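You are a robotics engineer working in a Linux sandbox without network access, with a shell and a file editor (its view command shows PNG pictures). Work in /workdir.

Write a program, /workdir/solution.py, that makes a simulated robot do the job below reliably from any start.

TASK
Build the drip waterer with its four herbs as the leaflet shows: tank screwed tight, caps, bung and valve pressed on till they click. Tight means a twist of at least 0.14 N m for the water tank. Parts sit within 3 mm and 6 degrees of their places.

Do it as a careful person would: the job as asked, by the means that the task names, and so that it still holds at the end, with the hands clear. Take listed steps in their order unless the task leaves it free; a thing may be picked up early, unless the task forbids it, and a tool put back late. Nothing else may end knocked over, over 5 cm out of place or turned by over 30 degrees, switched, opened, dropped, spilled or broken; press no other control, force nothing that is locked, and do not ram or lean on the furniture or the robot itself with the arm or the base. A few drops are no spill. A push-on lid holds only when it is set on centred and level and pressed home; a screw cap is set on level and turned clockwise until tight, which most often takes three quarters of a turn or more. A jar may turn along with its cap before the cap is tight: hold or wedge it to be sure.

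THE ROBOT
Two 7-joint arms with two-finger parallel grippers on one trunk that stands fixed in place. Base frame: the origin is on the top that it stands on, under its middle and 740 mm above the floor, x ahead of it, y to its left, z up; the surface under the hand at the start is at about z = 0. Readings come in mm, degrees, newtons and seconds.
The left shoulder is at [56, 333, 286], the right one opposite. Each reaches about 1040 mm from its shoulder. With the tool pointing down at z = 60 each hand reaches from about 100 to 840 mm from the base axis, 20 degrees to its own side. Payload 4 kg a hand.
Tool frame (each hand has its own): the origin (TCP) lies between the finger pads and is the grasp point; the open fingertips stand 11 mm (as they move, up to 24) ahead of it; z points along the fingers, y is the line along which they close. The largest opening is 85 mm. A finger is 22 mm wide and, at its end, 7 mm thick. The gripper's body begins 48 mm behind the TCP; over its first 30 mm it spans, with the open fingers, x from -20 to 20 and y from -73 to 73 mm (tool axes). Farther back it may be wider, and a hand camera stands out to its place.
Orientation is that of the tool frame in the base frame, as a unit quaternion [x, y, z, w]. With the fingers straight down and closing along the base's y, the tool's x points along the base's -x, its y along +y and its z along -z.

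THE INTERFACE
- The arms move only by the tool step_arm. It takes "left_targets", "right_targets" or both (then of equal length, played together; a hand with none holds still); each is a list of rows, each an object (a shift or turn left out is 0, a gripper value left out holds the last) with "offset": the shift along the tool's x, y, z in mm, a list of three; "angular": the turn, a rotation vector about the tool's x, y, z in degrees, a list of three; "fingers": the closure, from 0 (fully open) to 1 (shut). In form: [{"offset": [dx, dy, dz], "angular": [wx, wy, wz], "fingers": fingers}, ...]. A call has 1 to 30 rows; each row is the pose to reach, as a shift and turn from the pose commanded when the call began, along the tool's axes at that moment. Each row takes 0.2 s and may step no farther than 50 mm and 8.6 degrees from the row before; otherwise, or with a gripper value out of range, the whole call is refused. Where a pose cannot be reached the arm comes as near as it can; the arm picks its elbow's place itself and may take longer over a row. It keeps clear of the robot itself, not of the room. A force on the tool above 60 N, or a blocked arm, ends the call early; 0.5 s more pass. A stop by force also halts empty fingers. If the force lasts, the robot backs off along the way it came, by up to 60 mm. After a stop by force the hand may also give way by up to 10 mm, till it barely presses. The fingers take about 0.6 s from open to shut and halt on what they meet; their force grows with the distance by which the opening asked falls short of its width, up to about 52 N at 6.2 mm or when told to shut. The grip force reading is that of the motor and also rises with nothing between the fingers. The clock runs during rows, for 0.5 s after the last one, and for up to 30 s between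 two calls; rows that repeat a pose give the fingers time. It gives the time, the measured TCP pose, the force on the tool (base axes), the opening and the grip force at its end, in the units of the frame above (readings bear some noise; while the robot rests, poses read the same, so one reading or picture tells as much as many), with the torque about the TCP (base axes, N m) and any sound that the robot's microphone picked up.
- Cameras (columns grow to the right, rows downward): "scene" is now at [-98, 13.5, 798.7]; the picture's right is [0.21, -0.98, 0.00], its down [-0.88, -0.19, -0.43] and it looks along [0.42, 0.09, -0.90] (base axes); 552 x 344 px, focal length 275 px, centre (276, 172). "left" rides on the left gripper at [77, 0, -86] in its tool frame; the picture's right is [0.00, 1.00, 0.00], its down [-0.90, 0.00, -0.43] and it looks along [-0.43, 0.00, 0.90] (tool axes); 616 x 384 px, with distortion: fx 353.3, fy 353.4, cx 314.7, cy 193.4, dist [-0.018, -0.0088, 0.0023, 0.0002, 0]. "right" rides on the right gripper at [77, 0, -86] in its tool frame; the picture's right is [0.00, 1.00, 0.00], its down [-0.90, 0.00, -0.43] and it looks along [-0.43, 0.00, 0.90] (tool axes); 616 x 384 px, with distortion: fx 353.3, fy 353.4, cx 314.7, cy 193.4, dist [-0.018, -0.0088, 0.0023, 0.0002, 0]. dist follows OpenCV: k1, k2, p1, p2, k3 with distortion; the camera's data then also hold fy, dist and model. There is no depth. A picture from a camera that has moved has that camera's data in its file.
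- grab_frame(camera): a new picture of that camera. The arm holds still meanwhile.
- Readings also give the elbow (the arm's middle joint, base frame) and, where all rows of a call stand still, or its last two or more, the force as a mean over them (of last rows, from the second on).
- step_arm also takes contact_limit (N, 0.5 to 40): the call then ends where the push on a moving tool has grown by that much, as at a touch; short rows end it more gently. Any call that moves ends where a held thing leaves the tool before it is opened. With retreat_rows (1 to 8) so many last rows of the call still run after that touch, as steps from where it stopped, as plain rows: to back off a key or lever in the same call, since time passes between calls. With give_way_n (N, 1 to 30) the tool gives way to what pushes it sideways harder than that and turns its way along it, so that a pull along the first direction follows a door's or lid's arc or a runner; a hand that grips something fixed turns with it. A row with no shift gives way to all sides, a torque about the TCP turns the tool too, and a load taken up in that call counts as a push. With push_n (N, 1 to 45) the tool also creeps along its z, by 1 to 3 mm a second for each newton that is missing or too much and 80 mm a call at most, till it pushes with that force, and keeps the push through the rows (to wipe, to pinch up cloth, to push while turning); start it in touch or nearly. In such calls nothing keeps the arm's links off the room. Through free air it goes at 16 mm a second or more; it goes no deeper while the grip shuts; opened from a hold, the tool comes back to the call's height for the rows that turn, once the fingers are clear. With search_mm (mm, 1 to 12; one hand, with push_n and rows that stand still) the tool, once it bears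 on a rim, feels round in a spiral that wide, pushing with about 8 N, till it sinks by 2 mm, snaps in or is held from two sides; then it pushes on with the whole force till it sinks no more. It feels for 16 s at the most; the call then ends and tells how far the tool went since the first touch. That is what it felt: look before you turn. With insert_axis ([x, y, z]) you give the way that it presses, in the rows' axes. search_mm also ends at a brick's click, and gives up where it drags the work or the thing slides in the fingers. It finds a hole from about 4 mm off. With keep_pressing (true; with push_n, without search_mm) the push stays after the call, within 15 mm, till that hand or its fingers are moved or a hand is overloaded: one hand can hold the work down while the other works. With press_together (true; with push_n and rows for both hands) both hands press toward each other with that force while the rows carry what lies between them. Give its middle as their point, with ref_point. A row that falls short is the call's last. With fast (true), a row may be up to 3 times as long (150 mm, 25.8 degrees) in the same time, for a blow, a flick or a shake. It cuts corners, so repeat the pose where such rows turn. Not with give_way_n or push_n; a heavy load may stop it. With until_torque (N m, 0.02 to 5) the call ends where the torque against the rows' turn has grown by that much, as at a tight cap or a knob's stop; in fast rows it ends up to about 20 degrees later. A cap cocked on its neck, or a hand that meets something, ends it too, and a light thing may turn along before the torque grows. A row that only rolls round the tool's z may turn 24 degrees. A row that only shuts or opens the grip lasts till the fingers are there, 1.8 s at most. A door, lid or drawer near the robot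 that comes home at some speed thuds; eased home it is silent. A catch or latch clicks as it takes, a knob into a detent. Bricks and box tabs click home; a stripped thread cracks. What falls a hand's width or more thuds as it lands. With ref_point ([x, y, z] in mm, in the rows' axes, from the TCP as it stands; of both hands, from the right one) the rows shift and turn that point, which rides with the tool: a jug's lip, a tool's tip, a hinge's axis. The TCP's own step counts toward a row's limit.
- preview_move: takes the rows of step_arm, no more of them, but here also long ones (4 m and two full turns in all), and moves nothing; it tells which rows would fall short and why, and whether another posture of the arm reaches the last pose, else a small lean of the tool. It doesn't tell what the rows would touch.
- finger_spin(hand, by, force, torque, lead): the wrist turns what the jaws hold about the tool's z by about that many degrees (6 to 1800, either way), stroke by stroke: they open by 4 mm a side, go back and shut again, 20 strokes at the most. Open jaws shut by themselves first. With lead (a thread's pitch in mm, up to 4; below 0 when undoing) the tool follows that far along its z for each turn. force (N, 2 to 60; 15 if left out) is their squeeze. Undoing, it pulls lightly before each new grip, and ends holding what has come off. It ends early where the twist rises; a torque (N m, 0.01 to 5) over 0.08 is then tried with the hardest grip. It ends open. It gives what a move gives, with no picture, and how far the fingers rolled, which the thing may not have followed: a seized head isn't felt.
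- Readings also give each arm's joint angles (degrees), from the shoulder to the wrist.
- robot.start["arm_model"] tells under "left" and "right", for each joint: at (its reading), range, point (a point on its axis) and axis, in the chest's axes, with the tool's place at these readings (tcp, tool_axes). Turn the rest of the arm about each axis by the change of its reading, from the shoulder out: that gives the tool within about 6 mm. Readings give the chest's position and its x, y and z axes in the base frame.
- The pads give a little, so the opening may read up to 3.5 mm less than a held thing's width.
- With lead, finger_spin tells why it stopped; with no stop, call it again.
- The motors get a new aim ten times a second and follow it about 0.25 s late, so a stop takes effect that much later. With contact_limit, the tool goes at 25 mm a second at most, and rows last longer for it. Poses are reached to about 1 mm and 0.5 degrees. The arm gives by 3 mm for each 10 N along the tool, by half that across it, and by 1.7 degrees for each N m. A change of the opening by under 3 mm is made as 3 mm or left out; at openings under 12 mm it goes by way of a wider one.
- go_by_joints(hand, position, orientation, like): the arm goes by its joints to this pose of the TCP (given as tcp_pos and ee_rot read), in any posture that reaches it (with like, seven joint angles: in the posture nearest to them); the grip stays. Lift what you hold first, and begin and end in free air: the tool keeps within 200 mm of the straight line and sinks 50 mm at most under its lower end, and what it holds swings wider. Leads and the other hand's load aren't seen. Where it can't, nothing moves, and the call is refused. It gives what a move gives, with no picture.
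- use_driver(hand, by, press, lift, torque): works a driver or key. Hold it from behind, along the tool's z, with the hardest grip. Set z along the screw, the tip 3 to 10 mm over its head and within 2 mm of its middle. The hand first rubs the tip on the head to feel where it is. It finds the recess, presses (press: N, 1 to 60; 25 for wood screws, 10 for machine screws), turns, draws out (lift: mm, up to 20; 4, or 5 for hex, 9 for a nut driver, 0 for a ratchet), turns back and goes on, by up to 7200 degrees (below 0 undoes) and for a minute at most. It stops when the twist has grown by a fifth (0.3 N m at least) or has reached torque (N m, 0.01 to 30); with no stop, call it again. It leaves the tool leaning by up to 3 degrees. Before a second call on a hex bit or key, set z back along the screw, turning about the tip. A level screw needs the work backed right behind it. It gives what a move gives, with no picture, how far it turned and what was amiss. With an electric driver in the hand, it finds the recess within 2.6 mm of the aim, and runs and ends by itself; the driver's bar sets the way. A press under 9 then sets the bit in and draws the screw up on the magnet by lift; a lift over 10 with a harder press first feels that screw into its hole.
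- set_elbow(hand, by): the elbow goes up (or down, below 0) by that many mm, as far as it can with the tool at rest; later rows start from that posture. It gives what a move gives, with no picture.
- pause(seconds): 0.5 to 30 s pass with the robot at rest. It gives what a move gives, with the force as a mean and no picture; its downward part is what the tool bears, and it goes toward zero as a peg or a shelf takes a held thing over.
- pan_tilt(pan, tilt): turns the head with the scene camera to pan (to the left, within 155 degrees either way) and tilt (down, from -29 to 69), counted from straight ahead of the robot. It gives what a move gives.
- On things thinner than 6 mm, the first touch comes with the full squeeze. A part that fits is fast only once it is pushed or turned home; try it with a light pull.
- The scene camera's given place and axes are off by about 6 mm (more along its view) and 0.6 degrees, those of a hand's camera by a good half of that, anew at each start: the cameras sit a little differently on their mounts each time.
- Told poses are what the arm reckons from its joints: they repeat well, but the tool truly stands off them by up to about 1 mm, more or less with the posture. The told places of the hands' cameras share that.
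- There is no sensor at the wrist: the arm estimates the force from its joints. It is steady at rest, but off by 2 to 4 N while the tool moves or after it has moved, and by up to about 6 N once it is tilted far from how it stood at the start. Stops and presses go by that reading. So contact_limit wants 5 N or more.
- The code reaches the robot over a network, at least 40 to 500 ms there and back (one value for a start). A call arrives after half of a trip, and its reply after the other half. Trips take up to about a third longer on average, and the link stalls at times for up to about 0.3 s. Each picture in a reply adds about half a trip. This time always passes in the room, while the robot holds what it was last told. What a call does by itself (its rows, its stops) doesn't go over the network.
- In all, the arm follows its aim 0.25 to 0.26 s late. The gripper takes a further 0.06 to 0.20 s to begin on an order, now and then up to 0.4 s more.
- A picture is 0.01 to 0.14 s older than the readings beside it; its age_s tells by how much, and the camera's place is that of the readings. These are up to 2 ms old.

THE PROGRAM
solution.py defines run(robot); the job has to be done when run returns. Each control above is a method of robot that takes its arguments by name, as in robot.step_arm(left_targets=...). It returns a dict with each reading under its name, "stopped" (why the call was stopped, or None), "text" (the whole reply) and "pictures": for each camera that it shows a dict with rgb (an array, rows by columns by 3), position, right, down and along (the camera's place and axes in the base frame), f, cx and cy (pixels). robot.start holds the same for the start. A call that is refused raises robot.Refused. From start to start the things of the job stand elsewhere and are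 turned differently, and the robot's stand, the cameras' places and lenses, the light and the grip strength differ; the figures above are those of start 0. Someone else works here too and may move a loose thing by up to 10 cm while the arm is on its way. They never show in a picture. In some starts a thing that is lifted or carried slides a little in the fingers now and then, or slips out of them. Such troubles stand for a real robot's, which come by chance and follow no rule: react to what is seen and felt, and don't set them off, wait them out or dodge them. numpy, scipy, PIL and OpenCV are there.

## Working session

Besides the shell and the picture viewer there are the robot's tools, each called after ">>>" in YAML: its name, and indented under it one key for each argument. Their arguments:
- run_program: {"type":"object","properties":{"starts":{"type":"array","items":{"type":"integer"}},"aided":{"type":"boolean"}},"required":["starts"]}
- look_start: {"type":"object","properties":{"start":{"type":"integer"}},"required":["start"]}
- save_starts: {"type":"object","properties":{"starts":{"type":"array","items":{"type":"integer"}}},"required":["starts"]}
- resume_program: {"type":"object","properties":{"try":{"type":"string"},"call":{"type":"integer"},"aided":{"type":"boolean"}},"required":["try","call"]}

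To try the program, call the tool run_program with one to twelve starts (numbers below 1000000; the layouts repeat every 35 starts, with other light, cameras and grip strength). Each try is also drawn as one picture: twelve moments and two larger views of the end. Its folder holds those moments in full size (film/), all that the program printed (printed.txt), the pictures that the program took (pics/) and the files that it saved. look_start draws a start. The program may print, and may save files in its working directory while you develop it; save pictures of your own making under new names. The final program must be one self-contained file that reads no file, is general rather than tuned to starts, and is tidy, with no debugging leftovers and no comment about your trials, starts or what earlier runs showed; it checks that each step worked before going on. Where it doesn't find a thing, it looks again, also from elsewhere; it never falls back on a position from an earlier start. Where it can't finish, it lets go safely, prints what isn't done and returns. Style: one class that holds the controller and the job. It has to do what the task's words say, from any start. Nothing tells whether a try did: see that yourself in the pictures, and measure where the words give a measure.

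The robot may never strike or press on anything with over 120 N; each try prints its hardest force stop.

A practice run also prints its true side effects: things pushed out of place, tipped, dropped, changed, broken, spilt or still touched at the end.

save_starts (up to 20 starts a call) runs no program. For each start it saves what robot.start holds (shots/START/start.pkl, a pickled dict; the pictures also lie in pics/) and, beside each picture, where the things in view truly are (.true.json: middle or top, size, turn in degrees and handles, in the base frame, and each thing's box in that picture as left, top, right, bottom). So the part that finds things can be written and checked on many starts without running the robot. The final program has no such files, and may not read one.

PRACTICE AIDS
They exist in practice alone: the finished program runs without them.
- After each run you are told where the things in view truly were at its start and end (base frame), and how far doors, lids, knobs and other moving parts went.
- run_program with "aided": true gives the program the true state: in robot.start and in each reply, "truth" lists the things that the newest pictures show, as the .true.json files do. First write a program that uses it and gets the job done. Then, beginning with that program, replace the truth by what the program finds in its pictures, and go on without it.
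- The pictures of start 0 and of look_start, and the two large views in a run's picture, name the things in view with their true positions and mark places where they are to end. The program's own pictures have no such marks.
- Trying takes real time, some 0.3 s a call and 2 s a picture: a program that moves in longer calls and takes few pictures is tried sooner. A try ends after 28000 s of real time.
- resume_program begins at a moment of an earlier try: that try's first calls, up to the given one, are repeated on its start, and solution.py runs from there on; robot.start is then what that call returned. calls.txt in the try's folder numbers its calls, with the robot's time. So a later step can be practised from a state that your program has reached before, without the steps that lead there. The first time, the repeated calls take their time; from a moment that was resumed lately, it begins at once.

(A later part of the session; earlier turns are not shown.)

```bash
cd /workdir; cat src/a_geom.py src/b_kit.py
```

```text
"""Builds the drip waterer in the order of its leaflet.

The head camera finds the bench; the hand cameras find every part by its colour and
measure it by fitting its outline.  Each part is then picked, measured again in the
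fingers, set into its seat and checked.  Units: mm, degrees, newtons; poses are 4 x 4.
"""
import itertools
from types import SimpleNamespace as Record

import cv2
import numpy as np
from scipy.sparse.csgraph import dijkstra
from scipy.spatial.distance import cdist
from scipy.spatial.transform import Rotation

HANDS = ("right", "left")
UP = np.array([0.0, 0.0, 1.0])


# ---------------------------------------------------------------------------- geometry

def shift(x=0.0, y=0.0, z=0.0):
    pose = np.eye(4)
    pose[:3, 3] = x, y, z
    return pose


def twist(step):
    """The pose of a shift followed by a rotation vector."""
    pose = shift(*step[:3])
    pose[:3, :3] = cv2.Rodrigues(np.radians(step[3:6]))[0]
    return pose


def turn(x=0.0, y=0.0, z=0.0):
    return twist([0.0, 0.0, 0.0, x, y, z])


def untwist(pose):
    return np.r_[pose[:3, 3], Rotation.from_matrix(pose[:3, :3]).as_rotvec(degrees=True)]


def inverse(pose):
    return np.linalg.inv(pose)


def apply(pose, points):
    return points @ np.swapaxes(pose[..., :3, :3], -1, -2) + pose[..., None, :3, 3]


def unit(vectors):
    return vectors / (np.linalg.norm(vectors, axis=-1, keepdims=True) + 1e-9)


def angle(a, b):
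    return np.degrees(np.arccos(np.clip((unit(a) * unit(b)).sum(-1), -1, 1)))


def pointing(yaw, tilt):
    """A tool that points down; a positive tilt brings its camera to the low side."""
    return turn(z=yaw) @ turn(y=180.0 - tilt)


def grid(*axes):
    return np.stack(np.meshgrid(*axes, indexing="ij"), -1).reshape(-1, len(axes))


def join(records):
    """One record of arrays from several; None if there are none."""
    records = [vars(record) for record in records if record]
    return Record(**{key: np.concatenate([r[key] for r in records]) for key in records[0]}) if records else None


def circle(radius, z, sides):
    """A polygon whose sides touch the circle; with four sides, a square."""
    angles = (np.arange(sides) + 0.5) * 2 * np.pi / sides
    corner = radius / np.cos(np.pi / sides)
    return np.c_[corner * np.cos(angles), corner * np.sin(angles), np.full(sides, z)]


def box(low, high, colour=None, at=np.eye(4)):
    low, high = np.array(low, float), np.array(high, float)
    return Record(colour=colour, points=apply(at, grid(*zip(low, high))), rounding=0.0,
                  frame=at @ shift(*(low + high) / 2), half=np.abs(high - low) / 2)


def lathe(profile, colour=None, at=np.eye(4), sides=32):
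    """A convex turned piece from its (height, radius) profile."""
    heights, radii = np.array(profile, float).T
    points = np.vstack([circle(radius, z, sides) for z, radius in profile])
    return Record(colour=colour, points=apply(at, points), rounding=radii.max(),
                  frame=at @ shift(z=(heights[0] + heights[-1]) / 2),
                  half=np.array([radii.max(), radii.max(), np.ptp(heights) / 2]))


def moved(piece, pose):
    return Record(**{**vars(piece), "points": apply(pose, piece.points), "frame": pose @ piece.frame})


def rim(radius, z, colour, at=np.eye(4), sides=24, hole=False):
    """An edge on a level face, which shows more of the colour than the hole or ground beside it."""
    points = apply(at, circle(radius, z, sides))[::-1 if hole else 1]
    return Record(colour=colour, start=points, end=np.roll(points, -1, 0), normal=at[:3, 2])


def gather(placed):
    """Packs (pose, piece) pairs into arrays for distance and sight tests."""
    return Record(into=inverse(np.array([pose @ piece.frame for pose, piece in placed])),
                  half=np.array([piece.half for _, piece in placed]),
                  rounding=np.array([piece.rounding for _, piece in placed]))


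def gaps(centres, radii, solids):
    """For each set of balls (first axis) and each solid, the room between them."""
    into = solids.into[:, :3].astype(np.float32)
    flat = centres.reshape(-1, 3).astype(np.float32)
    core = (solids.half - solids.rounding[:, None] * [1, 1, 0]).astype(np.float32)
    x, y, z = (np.maximum(np.abs(flat @ into[:, k, :3].T + into[:, k, 3]) - core[:, k], 0) for k in range(3))
    side = np.maximum(np.sqrt(x * x + y * y) - solids.rounding.astype(np.float32), 0)
    apart = np.sqrt(side * side + z * z).reshape(len(centres), len(radii), len(into))
    return (apart - radii[:, None].astype(np.float32)).min(1)


def hidden(eye, points, solids, pad=0.0):
    """Which points lie behind or inside a solid, seen from the eye."""
    start = apply(solids.into, eye[None])
    way = apply(solids.into, points) - start + 1e-9
    half = solids.half[:, None] + pad
    a, b = (-half - start) / way, (half - start) / way
    enter, leave = np.minimum(a, b).max(2), np.maximum(a, b).min(2)
    crossed = (enter < leave) & (enter < 1) & (enter > 0)
    along = -(start[..., :2] * way[..., :2]).sum(2) / (way[..., :2] ** 2).sum(2)
    nearest = start[..., :2] + np.clip(along, enter, np.minimum(leave, 1))[..., None] * way[..., :2]
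    radius = np.where(solids.rounding > 0, solids.rounding + pad, np.inf)[:, None]
    return (crossed & (np.linalg.norm(nearest, axis=2) < radius)).any(0)


def balls(pieces, largest=60.0):
    """Balls that fill the pieces, as centres and radii."""
    centres, radii = [], []
    for piece in pieces:
        radius = min(piece.half.min(), largest)
        axes = [np.linspace(-room, room, int(np.ceil(room / radius - 0.1)) + 1) for room in piece.half - radius]
        inner = grid(*axes)
        if piece.rounding:
            out = np.linalg.norm(inner[:, :2], axis=1, keepdims=True) + 1e-9
            inner[:, :2] *= np.minimum(1, (piece.rounding - radius) / out)
        centres.append(apply(piece.frame, inner))
        radii.append(np.full(len(inner), radius + 0.25 * max(radius - 4, 0) * (not piece.rounding)))
    return np.vstack(centres), np.concatenate(radii)


def zyz(rotations):
    """Both sets of Euler angles of the rotations."""
    first = np.stack([np.arctan2(rotations[:, 1, 2], rotations[:, 0, 2]),
                      np.arccos(np.clip(rotations[:, 2, 2], -1, 1)),
                      np.arctan2(rotations[:, 2, 1], -rotations[:, 2, 0])], 1)
    return first, first * [1, -1, 1] + [np.pi, 0, np.pi]


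# ------------------------------------------------------------------------ the gripper

CAMERA = shift(77, 0, -86) @ turn(y=-25.5) @ turn(z=90)
PAD_HALF = 11.0
HOVER = 95.0
PATIENCE = 4
SEEN = 0.55
PARKED = np.array([0.0, -15, 0, 50, 0, 60, 0])


def fingertip(opening):
    """How far the fingertips stand ahead of the TCP."""
    return -32.85 + np.sqrt(57.15 ** 2 - (opening / 2 - 5.3) ** 2)


def fingers(opening):
    tip, inner = fingertip(opening), opening / 2
    return [box([-wide, side * (inner + near), tip - back], [wide, side * (inner + far), tip - front])
            for side in (1, -1)
            for wide, near, far, back, front in ((PAD_HALF, 0, 7, 38, 0), (8, 7, 14, 40, 6), (14, 2, 33, 54, 36))
            ] + [box([-19, side * (inner - 5), -60], [19, side * min(inner + 42, 73), tip - 48]) for side in (1, -1)]


def pad(side):
    """The pad of a fully open finger, with its rounded end."""
    piece = box([-11, side * 42.5, -27], [11, side * 49.3, 11], "black")
    piece.points = np.array([[x * mirror, side * y, z] for x, z in ((10.7, -27), (10.7, 7.5), (9.3, 9.9), (0, 10.7))
                             for mirror in (1, -1) for y in (42.5, 49.3)])
    return piece


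HAND_BODY = [box([-20, -73, -100], [20, 73, -50]), lathe([(-170, 42), (-80, 42)]),
             lathe([(-330, 50), (-150, 50)]), box([30, -17, -118], [100, 17, -80]),
             box([-58, -17, -121], [-26, 17, -81]), box([30, -47, -169], [74, 47, -137])]


# ---------------------------------------------------------------------------- the kit

CORNERS = [shift(58 * x, 58 * y) for x, y in ((1, 1), (1, -1), (-1, -1), (-1, 1))]
DRAIN = shift(x=-78)
UNDERSIDE, LEANING = turn(x=180), turn(y=22)
RACK_HOLES = [shift(-25, y) for y in (-75, -25, 25, 75)] + [shift(25, y) for y in (25, 75)]
POST_IN_RACK = shift(25, -50, 4)


def shape(pieces, rims=(), plain=0.0, count=0, rests=(0,), falls=(), lays=(0,), square=False, grasps=(), squeeze=9.0,
          reach=0.0):
    """A kind of thing.

    plain: the radius of a featureless top, by which it is told from the underside;
    rests: the tilts at which it can lie; falls: further ones, once it has been dropped; lays: those at which it may
    be put down; grasps: the bands (lowest and highest place, width) by which it can be held, the first for fitting
    it; reach: the lowest height on it that the fingers may cover in its seat.
    """
    points = np.vstack([piece.points for piece in pieces])
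    return Record(pieces=pieces, rims=list(rims), plain=plain, count=count, rests=rests, falls=falls, lays=lays,
                  square=square, grasps=grasps, squeeze=squeeze, reach=reach, points=points,
                  size=np.linalg.norm(np.ptp(points, axis=0)) / 2)


SHAPES = {
    "base": shape(
        [box([-103, -103, 0], [103, 103, 16], "plate"), box([-18, -18, 16], [18, 18, 44], "plate"),
         lathe([(16, 11), (28.5, 11)], "plate", DRAIN)]
        + [lathe([(16, 26.5), (30.5, 26.5)], "plate", at) for at in CORNERS]
        + [box([97, -104, 10], [104, 104, 20.5], "plate", turn(z=a)) for a in (0, 90, 180, 270)],
        [rim(10.2, 44, "light", sides=4, hole=True), rim(17.85, 44, "light", sides=4),
         rim(5.9, 28.5, "light", DRAIN, 12, hole=True), rim(11.05, 28.5, "light", DRAIN, 12),
         rim(98.2, 20.5, "light", sides=4, hole=True)]
        + [rim(23.2, 30.5, "light", at, hole=True) for at in CORNERS]
        + [rim(26.5, 30.5, "light", at) for at in CORNERS], square=True),
    "cross": shape(
        [box([-18.8, -18.8, 0], [18.8, 18.8, 29.7], "green"), lathe([(30, 5.2), (42, 5.2)], "green")]
        + [lathe([(24, 6.3), (72, 6.3)], "green", turn(z=a) @ shift(z=19) @ turn(y=90)) for a in (45, 135, 225, 315)]
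        + [lathe([(7.3, 11.5), (30.8, 11.5)], "green", at) for at in CORNERS]
        + [lathe([(30.8, 9), (35.7, 9)], "green", at) for at in CORNERS],
        [rim(5.7, 35.7, "light", at, 12, hole=True) for at in CORNERS],
        count=1, square=True, grasps=[(20, 30, 38.4)], reach=22),
    "tank": shape(
        [lathe([(0, 29.5), (17.5, 29.5)], "green"), lathe([(17.5, 29), (100, 29.5)], "clear")],
        [rim(29.5, 100, "clear"), rim(26.3, 100, "clear", hole=True)],
        count=1, rests=(90, 0), lays=(0, 90), grasps=[(45, 100, 59), (18, 50, 59)], squeeze=6, reach=40),
    "lid": shape(
        [lathe([(6, 29.5), (16, 29.5), (18, 11)], "green"), lathe([(0, 22.5), (6, 22.5)], "green"),
         lathe([(16, 10.7), (30, 10.7)], "green")],
        [rim(4.8, 30, "light", sides=12, hole=True)],
        count=1, falls=(180, 143), lays=(0, 60), grasps=[(18, 30, 21.4), (6, 16, 59)], squeeze=7, reach=19),
    "herb": shape(
        [lathe([(46, 21), (47, 21)], "soil"), lathe([(38.5, 25), (46, 25)], "clay"),
         lathe([(0, 18), (38.5, 22.5)], "clay"), lathe([(47, 14), (70, 14), (83, 5)], "soil")],
        [rim(21.5, 46, "clay", hole=True)],
        count=4, rests=(0, 81), grasps=[(38.5, 46, 50)], squeeze=4, reach=18),
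    "strainer": shape(
        [lathe([(16, 29.5), (31, 29.5)], "white"), lathe([(0, 25), (2, 26.5), (16, 26.5)], "white")],
        [rim(23.5, 31, "light", hole=True)],
        count=1, falls=(180, 90), lays=(0, 90), grasps=[(16, 31, 59)], squeeze=5, reach=19),
    "cap": shape(
        [lathe([(0, 12.3), (18.6, 12.3), (20, 11.5)], "red")],
        [rim(11.5, 20, "any"), rim(12.3, 0, "any", UNDERSIDE), rim(9.5, 0, "light", UNDERSIDE, hole=True)],
        plain=11.5, count=4, rests=(0, 90, 180), lays=(0, 90), grasps=[(0, 20, 25)]),
    "bung": shape(
        [lathe([(10.3, 11.65), (23.8, 11.65), (25, 11)], "yellow"), lathe([(0, 3.6), (2, 4.8), (10.3, 4.8)], "yellow")],
        [rim(11, 25, "any"), rim(11.65, -10.3, "any", UNDERSIDE), rim(3.9, 0, "any", UNDERSIDE, 12)],
        plain=11, count=1, rests=(0, 54, 90, 180), lays=(90,), grasps=[(10, 25, 24.2)], reach=11.5),
    "valve": shape(
        [lathe([(10.3, 8.7), (24, 8.7), (25, 7.8)], "blue"), lathe([(0, 3), (2.4, 4), (10.3, 4)], "blue")],
        [rim(7.8, 25, "any"), rim(8.7, -10.3, "any", UNDERSIDE), rim(3.3, 0, "any", UNDERSIDE, 12)],
        plain=7.8, count=1, rests=(90, 0, 180), lays=(90,), grasps=[(10, 25, 18), (19, 37, 18)], reach=8),
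    "dripper": shape(
        [lathe([(42.2, 7.3), (52, 7.3)], "black"), lathe([(0.2, 1.4), (10.8, 4.8), (42.2, 4.8)], "black")],
        [rim(6.8, 52, "any")],
        count=4, rests=(86,), lays=(86,), grasps=[(42, 52, 14.6), (14, 32, 9.6), (2, 18, 9.6)], squeeze=6, reach=28),
    "post": shape(
        [lathe([(0, 8.4), (2, 10), (148, 10), (150, 8.4)], "metal", sides=4)], [rim(8.4, 150, "any", sides=4)],
        count=1, rests=(90,), lays=(90,), square=True, grasps=[(115, 150, 20), (55, 95, 20)], reach=90),
    "rack": shape(
        [lathe([(26, 5.5), (27, 5.5)], "hole", at, 12) for at in RACK_HOLES] + [box([-53, -103, 0], [53, 103, 26])],
        [rim(5.5, 26, "light", at, 12, hole=True) for at in RACK_HOLES]),
    "leaflet": shape(
        [box([-2, -213, 0], [14, 213, 318], at=LEANING), box([60, -213, 0], [150, 213, 150]),
         box([-14, -213, 0], [2, 213, 305], at=shift(x=192) @ turn(y=-14))]),
    "bench": shape(
        [box([-800, -20, -100], [20, 2500, -2]), box([10, -100, -100], [200, 2500, 1500]),
         box([-1500, -200, -100], [200, -10, 1500]), box([-560, 1025, 0], [-285, 2500, 85]),
         box([-560, 1095, 0], [-285, 2500, 170]), box([-285, 1105, 0], [0, 2500, 320]),
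         box([-600, -20, 1150], [20, 2500, 1500])]),
    "open hand": shape(
        [pad(side) for side in (1, -1)]
        + [box([-wide, side * near, -60], [wide, side * far, front]) for side in (1, -1)
           for wide, near, far, front in ((8, 49, 58, 4), (19, 37, 73, -24))]),
    "low things": shape([box([-830, 0, 0], [0, 2500, 170])]),
    "tall things": shape([box([-270, 330, 0], [0, 2500, 320])]),
}
RACK_ON_BENCH, LEAFLET_ON_BENCH = shift(-298, 329), shift(-222, 612)
BAY = np.array([[-790, 10], [-10, 1090]])
MAST = [lathe([(0, 54), (100, 54)]), box([-125, -36, 95], [68, 36, 135]),
        lathe([(0, 26), (660, 26)], at=shift(-20, 0, 100) @ turn(y=-7))]
HEAD_ROOM = [box([-170, -60, 130], [40, 60, 620]), box([-260, -130, 620], [30, 130, 1100])]


TIGHT, PITCH = 0.28, 2.0


def step(kind, parent, seat, depth, entry, fixing=None, drop=0.0):
    """A step of the leaflet.  seat: the part's place on its parent; depth: how far it goes in; entry: the way
    that is left when it is surely in; drop: how far it slides by itself, as the fingers can't follow."""
    return Record(kind=kind, parent=parent, seat=seat, depth=depth, entry=entry, fixing=fixing, drop=drop)


STEPS = ([step("bung", "base", DRAIN @ shift(z=18.5), 10, 7.5, "press")]
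         + [step("herb", "base", at @ shift(z=16), 14.5, 10) for at in CORNERS]
         + [step("post", "base", shift(z=16), 28, 23), step("cross", "post", shift(z=132), 18, 13)]
         + [step("dripper", "cross", at @ shift(z=-6.3), 42, 26, drop=12) for at in CORNERS]
         + [step("cap", "cross", at @ shift(z=30.8), 15, 5, "press") for at in CORNERS]
         + [step("tank", "cross", shift(z=30), 12, 10, "screw"), step("strainer", "tank", shift(z=82.5), 17.5, 11),
            step("lid", "strainer", shift(z=24), 7, 3.5), step("valve", "lid", shift(z=20.5), 10, 7.5, "press")])


def hold(kind, grasp, lean, floors):
    """The tool's pose on a part at which the pads cover most of a grasp's band, and that share.

    floors: (normal, level) pairs, in the part's frame, that the fingers have to stay above.
    """
    form, (low, high, width) = SHAPES[kind], grasp
    tip = fingertip(width)
    places = grid(np.arange(-24.0, 25), np.arange(low - 25, high + 25))
    tools = np.tile(pointing(0, lean), (len(places), 1, 1))
    tools[:, [0, 2], 3] = places
    into = inverse(tools)
    band = apply(into, grid([0], [0], np.linspace(low, high, 15)))
    share = ((np.abs(band[..., 0]) < PAD_HALF - 0.5) & (np.abs(band[..., 2] - tip + 18) < 17.5)).mean(1)
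    share *= apply(into, form.points[::4])[..., 2].min(1) > -42
    tips = apply(tools, grid([-PAD_HALF, PAD_HALF], [-width / 2 - 4, width / 2 + 4], [tip]))
    for normal, level in floors:
        share *= (tips @ normal).min(1) >= level
    best = np.argmax(share - 0.004 * np.linalg.norm(band.mean(1) - [0, 0, tip - 14], axis=1))
    return tools[best], share[best]


def spun(kind, pose, lean, roll=0):
    """The poses, the same but for a turn about the part's axis, from which it can be held with this lean
    and with the jaws' line this far off level."""
    poses = pose @ np.array([turn(z=spin) for spin in range(0, 360, 90 if SHAPES[kind].square else 15)])
    tools = poses @ pointing(0, lean)
    return poses[(np.abs(np.abs(tools[:, 2, 1]) - np.sin(np.radians(roll))) < 0.12) & (tools[:, 2, 2] < 0.1)]


def withdrawn(tools, way, slant=True):
    """The tool poses, drawn back halfway between straight up and along the fingers, or else straight up."""
    tools = tools.copy()
    tools[..., :3, 3] += way * unit(UP - slant * tools[..., :3, 2])
    return tools


def above_ground(kind, pose):
    """The floor, for hold, on which a part at this pose rests."""
    return pose[2, :3], max(apply(pose, SHAPES[kind].points)[:, 2].min(), 0) + 2.0 - pose[2, 3]
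```

```bash
cd /workdir; cat src/f_find.py src/e_look.py; cat rp.py ed.py
```

```text
    # ---------------------------------------------------------------------- finding

    def update(self, thing, pose):
        """Gives a thing a new pose; what sits on it goes along."""
        for child in self.things:
            if child.parent is thing:
                self.update(child, pose @ inverse(thing.pose) @ child.pose)
        thing.pose = pose

    def fit(self, view, thing, spread, frame=None, reach=3.0):
        looks = [(view, self.solids(view.arm, [thing], seeing=True))]
        return align(looks, thing.kind, thing.pose, spread, frame, reach)

    def colours(self, view, past):
        """The evidence in a picture, where it shows this kit's bay past the given things."""
        solids = self.solids(view.arm, past, seeing=True)
        return evidence(view, open_pixels(view, solids, self.one("bench").pose))

    def find_fixture(self, kind, guess, distances, slack, swivel, past):
        """Finds a large thing within slack mm and swivel degrees of a guessed pose, looking past known things."""
        best, tools = None, []
        for _ in range(3):
            view = self.look_at(guess[:3, 3], distances, avoid=tools)
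            if view:
                tools.append(self.tool(view.arm))
                maps, pose = self.colours(view, past), guess
                for room, turns in ((slack, range(-swivel, swivel + 1, 3)), (15, np.arange(-2, 2.1, 0.5))):
                    found = match(view, maps, kind, [pose @ turn(z=by) for by in turns], room, size=160)
                    pose = found.pose
                found.view = view
                best = found if best is None or found.quality > best.quality else best
                if found.quality > 0.5 and found.shown > 0.8:
                    break
        if best is None or best.quality < 0.25:
            raise RuntimeError(f"the {kind} wasn't found")
        return best

    def find_leaflet(self, pose):
        """Finds the leaflet near a guessed pose, from a picture of each of its ends."""
        views = (self.look_at(end, (540, 620)) for end in apply(pose, grid([0], [-140, 140], [0])))
        looks = [(view, self.colours(view, [])["paper"]) for view in views if view]
        for pitch, swivel in ((12, 2), (2.5, 0.5)):
            steps = grid(*np.outer([pitch, pitch, swivel], range(-9, 10)))
            poses = pose @ np.array([twist([x, y, 0, 0, 0, by]) for x, y, by in steps])
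            scores = sum(leaflet_edges(*look, poses, gap) for look in looks for gap in (pitch, 2 * pitch))
            pose = poses[np.argmax(scores)]
        if np.max(scores) < 0.4:
            raise RuntimeError("the leaflet wasn't found")
        return pose

    def find_base(self, centre):
        """Sweeps the bench outward from a point till the base shows, and gives its pose but for quarter turns."""
        for view in self.sweep(self.bay_cells(), centre, (520, 600)):
            maps = self.colours(view, self.of_state("loose"))
            for place in patches(view, maps, "base")[:2]:
                found = recognise(view, maps, "base", *place[:2], 70)
                if found.shown > 0.7 and found.quality > 0.5:
                    return found.pose
        raise RuntimeError("the base wasn't found")

    def measure_base(self):
        """Measures the base from close by, and tells its sides apart by the drain hole."""
        base, tools, holes = self.one("base"), [], np.zeros(4)
        for _ in range(4):
            view = self.look_at(base.pose[:3, 3] + 25 * UP, (280, 340), avoid=tools)
            if view:
                tools.append(self.tool(view.arm))
                fit = self.fit(view, base, [8, 8, 0, 0, 0, 3], reach=12)
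                if fit.support > 0.45:
                    base.pose, solids = fit.pose, self.solids(view.arm, [base], seeing=True)
                    turns = [base.pose @ turn(z=by) for by in (0, 90, 180, 270)]
                    holes += [hollow(view, solids, pose @ DRAIN @ shift(z=28.5), 5.9) for pose in turns]
                    if np.diff(np.sort(holes))[-1] > 0.25:
                        base.pose = turns[np.argmax(holes)]
                        return
        raise RuntimeError("the base's drain wasn't found")

    def find_rack(self, guess):
        """Finds the rack, and with it the post that stands in it."""
        found = self.find_fixture("rack", guess, (400, 480), 110, 9, [self.one("rack")])
        rack = self.one("rack") or self.add("rack", found.pose, "fixed")
        self.update(rack, found.pose)
        if not self.one("post"):
            self.add("post", rack.pose @ POST_IN_RACK, "loose").parent = rack
        self.update(rack, self.fit(found.view, rack, [3, 3, 0, 0, 0, 1], reach=4).pose)

    def strays(self):
        """The known parts that lie plainly on the bench."""
        return [thing for thing in self.of_state("loose") if not thing.parent and not thing.perched]

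    def remember(self, view, thing):
        thing.looks = [(view, self.solids(view.arm, [thing], seeing=True))] + [
            look for look in thing.looks if look[0] is not view][:2]

    def spot(self, view, sure=None):
        """Brings the list of loose parts, but for a sure one, up to date with a picture; the better view counts."""
        known = [thing for thing in self.strays() if thing is not sure]
        maps, eye = self.colours(view, known), view.camera[:3, 3]
        known = [thing for thing in known if framed(view, project(view, middle(thing.kind, thing.pose)[None]), 0)[0]]
        for thing in known:
            seen = match(view, maps, thing.kind, [thing.pose], 0)
            thing.shown = seen.shown
            if 2.5 * seen.quality > seen.shown < 0.7:  # the bit that shows mustn't be taken for something else
                erase(view, maps, thing.kind, thing.pose)
        placed = [thing.kind for thing in self.things if thing.parent]
        kinds = [kind for kind, form in SHAPES.items() if form.count > placed.count(kind)]
        for found in sightings(view, maps, kinds, [(thing.kind, middle(thing.kind, thing.pose)) for thing in known]):
            body = gather([(found.pose, piece) for piece in SHAPES[found.kind].pieces])
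            there = [thing for thing in self.strays()
                     if gaps(middle(thing.kind, thing.pose)[None, None], np.zeros(1), body).min() < 8]
            distance = np.linalg.norm(middle(found.kind, found.pose) - eye) / found.shown ** 3
            for thing in there:
                thing.shown = 0
            if all(distance / found.quality < 1.2 * old.range / old.quality and old is not sure for old in there):
                same = next((thing for thing in there if thing.kind == found.kind), None)
                same = same or self.add(found.kind, found.pose, "loose")
                same.pose, same.range, same.quality = same_turn(same, found.pose), distance, found.quality
                self.forget(*(thing for thing in there if thing is not same))
                self.remember(view, same)
        self.forget(*(thing for thing in known if thing.shown > 0.8
                      and np.linalg.norm(thing.pose[:3, 3] - eye) < max(330, 0.9 * thing.range)
                      and self.fit(view, thing, [2, 2, 0, 0, 0, 3], reach=3).support < 0.7))

    def loose(self, kind):
        return [thing for thing in self.of_state("loose") if thing.kind == kind]

    def missing(self, kind):
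        return sum(thing.kind == kind for thing in self.things) < SHAPES[kind].count

    def unexplained(self, view):
        """The evidence in a picture but for the known parts, with the base and the rack taken as ground."""
        base, rack, bench = (self.one(kind) for kind in ("base", "rack", "bench"))
        valid, beside = (open_pixels(view, self.solids(view.arm, past, seeing=True), bench.pose)
                         for past in ([base, rack], [rack]))
        return evidence(view, valid, valid & ~beside)

    def examine(self, kind, place):
        """Looks from two sides at what may be a part that has fallen onto or against something."""
        looks, maps, tools = [], [], []
        for _ in range(3):
            view = self.look_at(place, (240, 300), avoid=tools) if len(looks) < 2 else None
            if view:
                tools.append(self.tool(view.arm))
                self.spot(view)
                if not self.missing(kind):
                    return
                colours = self.unexplained(view)
                if match(view, colours, kind, tumbled(kind, place, 30), SHAPES[kind].size + 15).quality > 0.3:
                    looks.append((view, self.solids(view.arm, [self.one("base"), self.one("rack")], seeing=True)))
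                    maps.append(colours)
        if len(looks) == 2:
            fit = perch(looks, maps, kind, place)
            self.note(f"perched {middle(kind, fit.pose)} {angle(fit.pose[:3, 2], UP):.0f} support {fit.support:.2f}")
            if fit.support > 0.66:
                thing = self.add(kind, fit.pose, "loose")
                thing.perched, thing.looks, thing.range = True, looks, 300.0

    def search(self, kind, centre):
        """Sweeps the bench outward from a point till all parts of this kind are known."""
        for thing in self.strays():
            thing.range = 1000.0
        for distances in ((400, 480), (330, 380)):
            tried = []
            for view in self.sweep(np.vstack([self.bay_cells(), self.bay_cells(level=25)]), centre, distances):
                self.spot(view)
                maps = self.unexplained(view)
                for place in patches(view, maps, kind):
                    found = match(view, maps, kind, tumbled(kind, place + 16 * UP, 30), SHAPES[kind].size + 15)
                    place = middle(kind, found.pose)
                    if self.missing(kind) and found.quality > 0.4 and all(cdist([place], [old]) > 40 for old in tried):
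                        tried.append(place)
                        self.examine(kind, place)
                if not self.missing(kind):
                    return

    def survey(self):
        """Finds the bench, what stands on it and all parts, keeping above whatever isn't seen yet."""
        self.find_bench()
        bench = self.one("bench")
        tall, low = (self.add(kind, bench.pose, "unseen") for kind in ("tall things", "low things"))
        for arm in self.arms.values():
            self.glide(arm, shift(z=max(0, 370 - self.tool(arm)[2, 3])) @ self.tool(arm), opening=85)
        leaflet = self.find_leaflet(bench.pose @ LEAFLET_ON_BENCH)
        self.add("leaflet", leaflet, "fixed")
        self.forget(tall)
        self.find_rack(bench.pose @ RACK_ON_BENCH)
        low.pose = shift(z=-80) @ bench.pose
        self.add("base", self.find_base(leaflet[:3, 3] - [240, 30, 0]), "fixed")
        self.measure_base()
        for view in self.sweep(self.bay_cells(), self.one("base").pose[:3, 3], (430, 520)):
            self.spot(view)
            if all(sum(part.quality > 0.6 for part in self.loose(kind)) >= SHAPES[kind].count for kind in SHAPES):
                break
        self.forget(low)

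    def confirm(self, view, thing):
        """Measures a loose part from close by; tells whether it is still there."""
        if thing.parent:
            fit = self.fit(view, thing, [3, 3, 0, 0, 0, 0.3], reach=8)
            if fit.support > SEEN:
                thing.pose = fit.pose
            elif thing.parent.kind == "rack":
                self.find_rack(thing.parent.pose)
            else:
                self.forget(thing)
            return fit.support > SEEN
        self.remember(view, thing)
        if thing.perched:
            flipped = thing.pose @ shift(*2 * middle(thing.kind, np.eye(4))) @ UNDERSIDE
            fits = [align(thing.looks, thing.kind, pose, [2, 2, 2, 4, 4, 4]) for pose in (thing.pose, flipped)]
            thing.pose = max(fits, key=lambda fit: fit.support + favour(thing.looks, thing.kind, fit.pose)).pose
            if self.fit(view, thing, [1, 1, 1, 1, 1, 1]).support < 0.4:
                self.forget(thing)
            return any(thing is each for each in self.things)
        maps = self.colours(view, self.strays())
        fit = settle(thing.looks, maps, thing.kind, thing.pose)
        if fit.support > 0.75 and thing.kind != "tank":  # a tank's long sides fit anywhere along them
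            thing.pose, thing.range = same_turn(thing, fit.pose), np.linalg.norm((fit.pose - view.camera)[:3, 3])
            self.spot(view, thing)
            return True
        self.spot(view)
        if any(thing is each for each in self.things):
            fit = settle(thing.looks, maps, thing.kind, thing.pose)
            if fit.support > 0.4:
                thing.pose = same_turn(thing, fit.pose)
                return True
            self.forget(thing)
        return False

    def inspect(self, thing):
        """Goes to a part and measures it anew; a cap is seen end on, as its ends look alike from the side."""
        along = thing.pose[:3, 2] if thing.kind == "cap" else UP
        view, thing.inspected = self.look_at(middle(thing.kind, thing.pose), (240, 300), along=along), True
        if view:
            self.confirm(view, thing)

    # ---------------------------------------------------------------------- looking

    def one(self, kind):
        found = [thing for thing in self.things if thing.kind == kind]
        return min(found, key=lambda thing: thing.state == "loose", default=None)

    def add(self, kind, pose, state):
        self.things.append(Record(kind=kind, pose=pose, parent=None, perched=False, quality=1.0))
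        self.renew(self.things[-1], state)
        return self.things[-1]

    @staticmethod
    def renew(thing, state="loose"):
        """Clears the record of the looks at a thing and of the failed tries to pick it up."""
        vars(thing).update(state=state, range=1000.0, looks=[], inspected=False, bumps=[],
                           misses=dict.fromkeys(HANDS, 0))

    def forget(self, *gone):
        self.things = [thing for thing in self.things if not any(thing is each for each in gone)]
        self.lost += gone

    def picture(self, arm=None):
        """A new picture from a hand's camera, or else from the head's."""
        name = arm.hand if arm else "scene"
        shot = self.robot.grab_frame(camera=name)["pictures"][name]
        camera = shift(*shot["position"])
        camera[:3, :3] = Rotation.from_matrix(np.c_[shot["right"], shot["down"], shot["along"]]).as_matrix()
        rgb = cv2.GaussianBlur(shot["rgb"].astype(np.float32), (0, 0), 0.6)
        view = Record(arm=arm, camera=camera, rgb=rgb, logs=np.log(rgb + 8),
                      focal=np.array([shot["f"], shot.get("fy", shot["f"])]), centre=np.array([shot["cx"], shot["cy"]]),
                      distortion=np.array(shot.get("dist", np.zeros(5)), float))
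        if arm:
            self.calibrate(view)
        return view

    def calibrate(self, view):
        """Corrects a hand camera's place by where the open fingers show in its pictures."""
        arm, tool = view.arm, self.tool(view.arm)
        if arm.mount is None:
            arm.mount = inverse(tool) @ view.camera
        if arm.trust < 0.93 and self.opening(arm) > 84.5:
            looks = [(view, gather([(np.eye(4), MAST[0])]))]
            fit = align(looks, "open hand", tool, [3, 3, 3, 0, 0, 0.3], tool, reach=7)
            if fit.support > max(0.6, arm.trust):
                arm.mount, arm.trust = inverse(fit.pose) @ view.camera, fit.support
        view.camera = tool @ arm.mount

    def find_bench(self):
        """Finds the bench's far right corner, where the wood ends against the walls."""
        pitch, depth = 5, 800
        xs, ys = np.arange(-450, 1100, pitch), np.arange(-1500, 600, pitch)
        close = (np.abs(xs - 200) < 250)[:, None] & (np.abs(ys) < 420)
        wood = np.zeros((len(xs), len(ys)))
        pan = self.readings["head pan, tilt"][0]
        for aim in (pan - 35, pan):
            self.command("pan_tilt", pan=aim, tilt=62)
            view = self.picture()
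            shown = from_above(view, open_pixels(view, self.solids(seeing=True)).astype(np.float32), xs, ys, 0) > 0.9
            warmth = from_above(view, view.logs[..., 0] - view.logs[..., 1], xs, ys, 0)
            usual = np.percentile(warmth[shown & close], 60) if (shown & close).any() else 0.3
            wood += shown * np.clip(warmth - usual + 0.055, -0.04, 0.04)
        total = np.cumsum(np.cumsum(wood[:, ::-1], 1)[:, ::-1], 0)
        inside = total[depth // pitch:] - total[:-depth // pitch]
        row, column = np.unravel_index(np.argmax(inside), inside.shape)
        self.add("bench", shift(xs[row] + depth, ys[column]), "fixed")

    def viewpoints(self, arm, target, distances, avoid, along, now):
        """Postures in which the arm's camera shows the target well."""
        cameras = np.array([shift(*target) @ turn(z=bearing) @ turn(y=lean) @ shift(z=distance) @ turn(z=yaw - bearing)
                            @ turn(x=172) for distance in distances for lean in (0, 20, 38)
                            for bearing in (range(0, 360, 60) if lean else [0]) for yaw in range(0, 360, 45)])
        tools, rays = cameras @ inverse(CAMERA), cameras[:, :3, 3] - target
        blocking = self.solids(arm, self.of_state("unseen") + [self.one("base")], now=now)
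        sight = gaps(target + np.linspace(0.2, 1, 14)[:, None] * rays[:, None], np.zeros(14), blocking).min(1)
        keep = (tools[:, 2, 2] < -0.5) & (tools[:, 0, 3] > -40) & (sight > min(8, sight.max() - 1))
        tools, rays, hand = tools[keep], rays[keep], self.hand_balls(85)
        found = self.options(arm, tools, tools, (hand, hand), self.solids(arm, now=now), near=15)
        if found:
            slant = np.minimum(angle(rays, along), angle(rays, -along))
            extra = slant / 8 + np.maximum(0, slant - 55) + np.maximum(0, 150 - tools[:, 2, 3]) / 2
            for tool in avoid:
                extra += np.maximum(0, 100 - angle(tools[:, :3, 1], tool[:3, 1])) / 4
                extra += np.maximum(0, 30 - angle(rays, (tool @ CAMERA)[:3, 3] - target))
            found.cost += extra[found.index] + self.duration(self.joints(arm), found.joints)[0]
        return found

    def look_at(self, target, distances, avoid=(), along=UP):
        """Takes a picture of a point with the arm that does it best: along an axis, and not from the tools to avoid."""
        costs = [(self.viewpoints(arm, target, distances, avoid, along, False), arm) for arm in self.arms.values()]
        costs = [(found.cost.min() + self.handover(arm), arm) for found, arm in costs if found]
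        for _, arm in sorted(costs, key=lambda pair: pair[0]):
            self.engage(arm)
            found = self.viewpoints(arm, target, distances, avoid, along, True)
            if found and self.travel(arm, found) is not None:
                return self.picture(arm)
        return None

    def sweep(self, cells, centre, distances, radius=190):
        """Yields pictures until every cell of the bench top has been in one, or can't be seen."""
        while len(cells):
            crowd = (cdist(cells, cells) < radius).sum(1)
            target = cells[np.argmax(crowd - np.linalg.norm(cells - centre, axis=1) / 12)]
            view = self.look_at(target, distances)
            done = np.linalg.norm(cells - target, axis=1) < 45
            if view:
                eye, solids = view.camera[:3, 3], self.solids(view.arm, self.of_state("loose"), seeing=True)
                done |= (framed(view, project(view, cells), 30) & ~hidden(eye, cells + 20 * UP, solids, pad=12)
                         & (angle(eye - cells, UP) < 45))
                yield view
            cells = cells[~done]

    def of_state(self, *states):
        return [thing for thing in self.things if thing.state in states]

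    def bay_cells(self, pitch=40, level=0.0):
        """Free points at a level all over the bench top between the right wall and the neighbouring kit."""
        cells = grid(*(np.arange(low + pitch / 2, high, pitch) for low, high in BAY.T), [level])
        cells = apply(self.one("bench").pose, cells)
        solids = self.solids(without=self.of_state("unseen", "loose"), now=False)
        return cells[gaps(cells[:, None] + 22 * UP, np.zeros(1), solids).min(1) > 15]
"""replays a logged run from a saved state, offline"""
from vt import *
import dev2, os, sys
def load(run,n):
    d,k=pickle.load(open(f'runs/{run}/state{n}.pkl','rb')); b=dev2.Dev.__new__(dev2.Dev); vars(b).update(d); r=rec.Replay('runs/'+run)
    f=f'runs/{run}/first_call.pkl'; r.n=k-(pickle.load(open(f,'rb')) if os.path.exists(f) else 0); b.__class__=Builder; b.lost=[]; b.fumbled=None; b.amiss=[]; [vars(t).setdefault(k,v) for t in b.things for k,v in dict(perched=False,inspected=False,bumps=[]).items()]; b.robot=r; return b
def goal_of(b,n): s=STEPS[n]; return shift(z=s.drop)@b.one(s.parent).pose@s.seat
def show(b,view,out='tmp/a.png'):
    cv2.imwrite(out,draw(view,[(t.kind,t.pose) for t in b.of_state('loose')],b.solids(view.arm,b.of_state('loose'),seeing=True),crop=False,size=(1232,768)))
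def sub(path, old, new):
    path='/workdir/'+path; s=open(path).read(); assert s.count(old)==1,(path,old,s.count(old)); open(path,'w').write(s.replace(old,new))
def between(path, a, b, new):
    path='/workdir/'+path; s=open(path).read(); i=s.index(a); j=s.index(b,i) if b else len(s); open(path,'w').write(s[:i]+new+s[j:])
```

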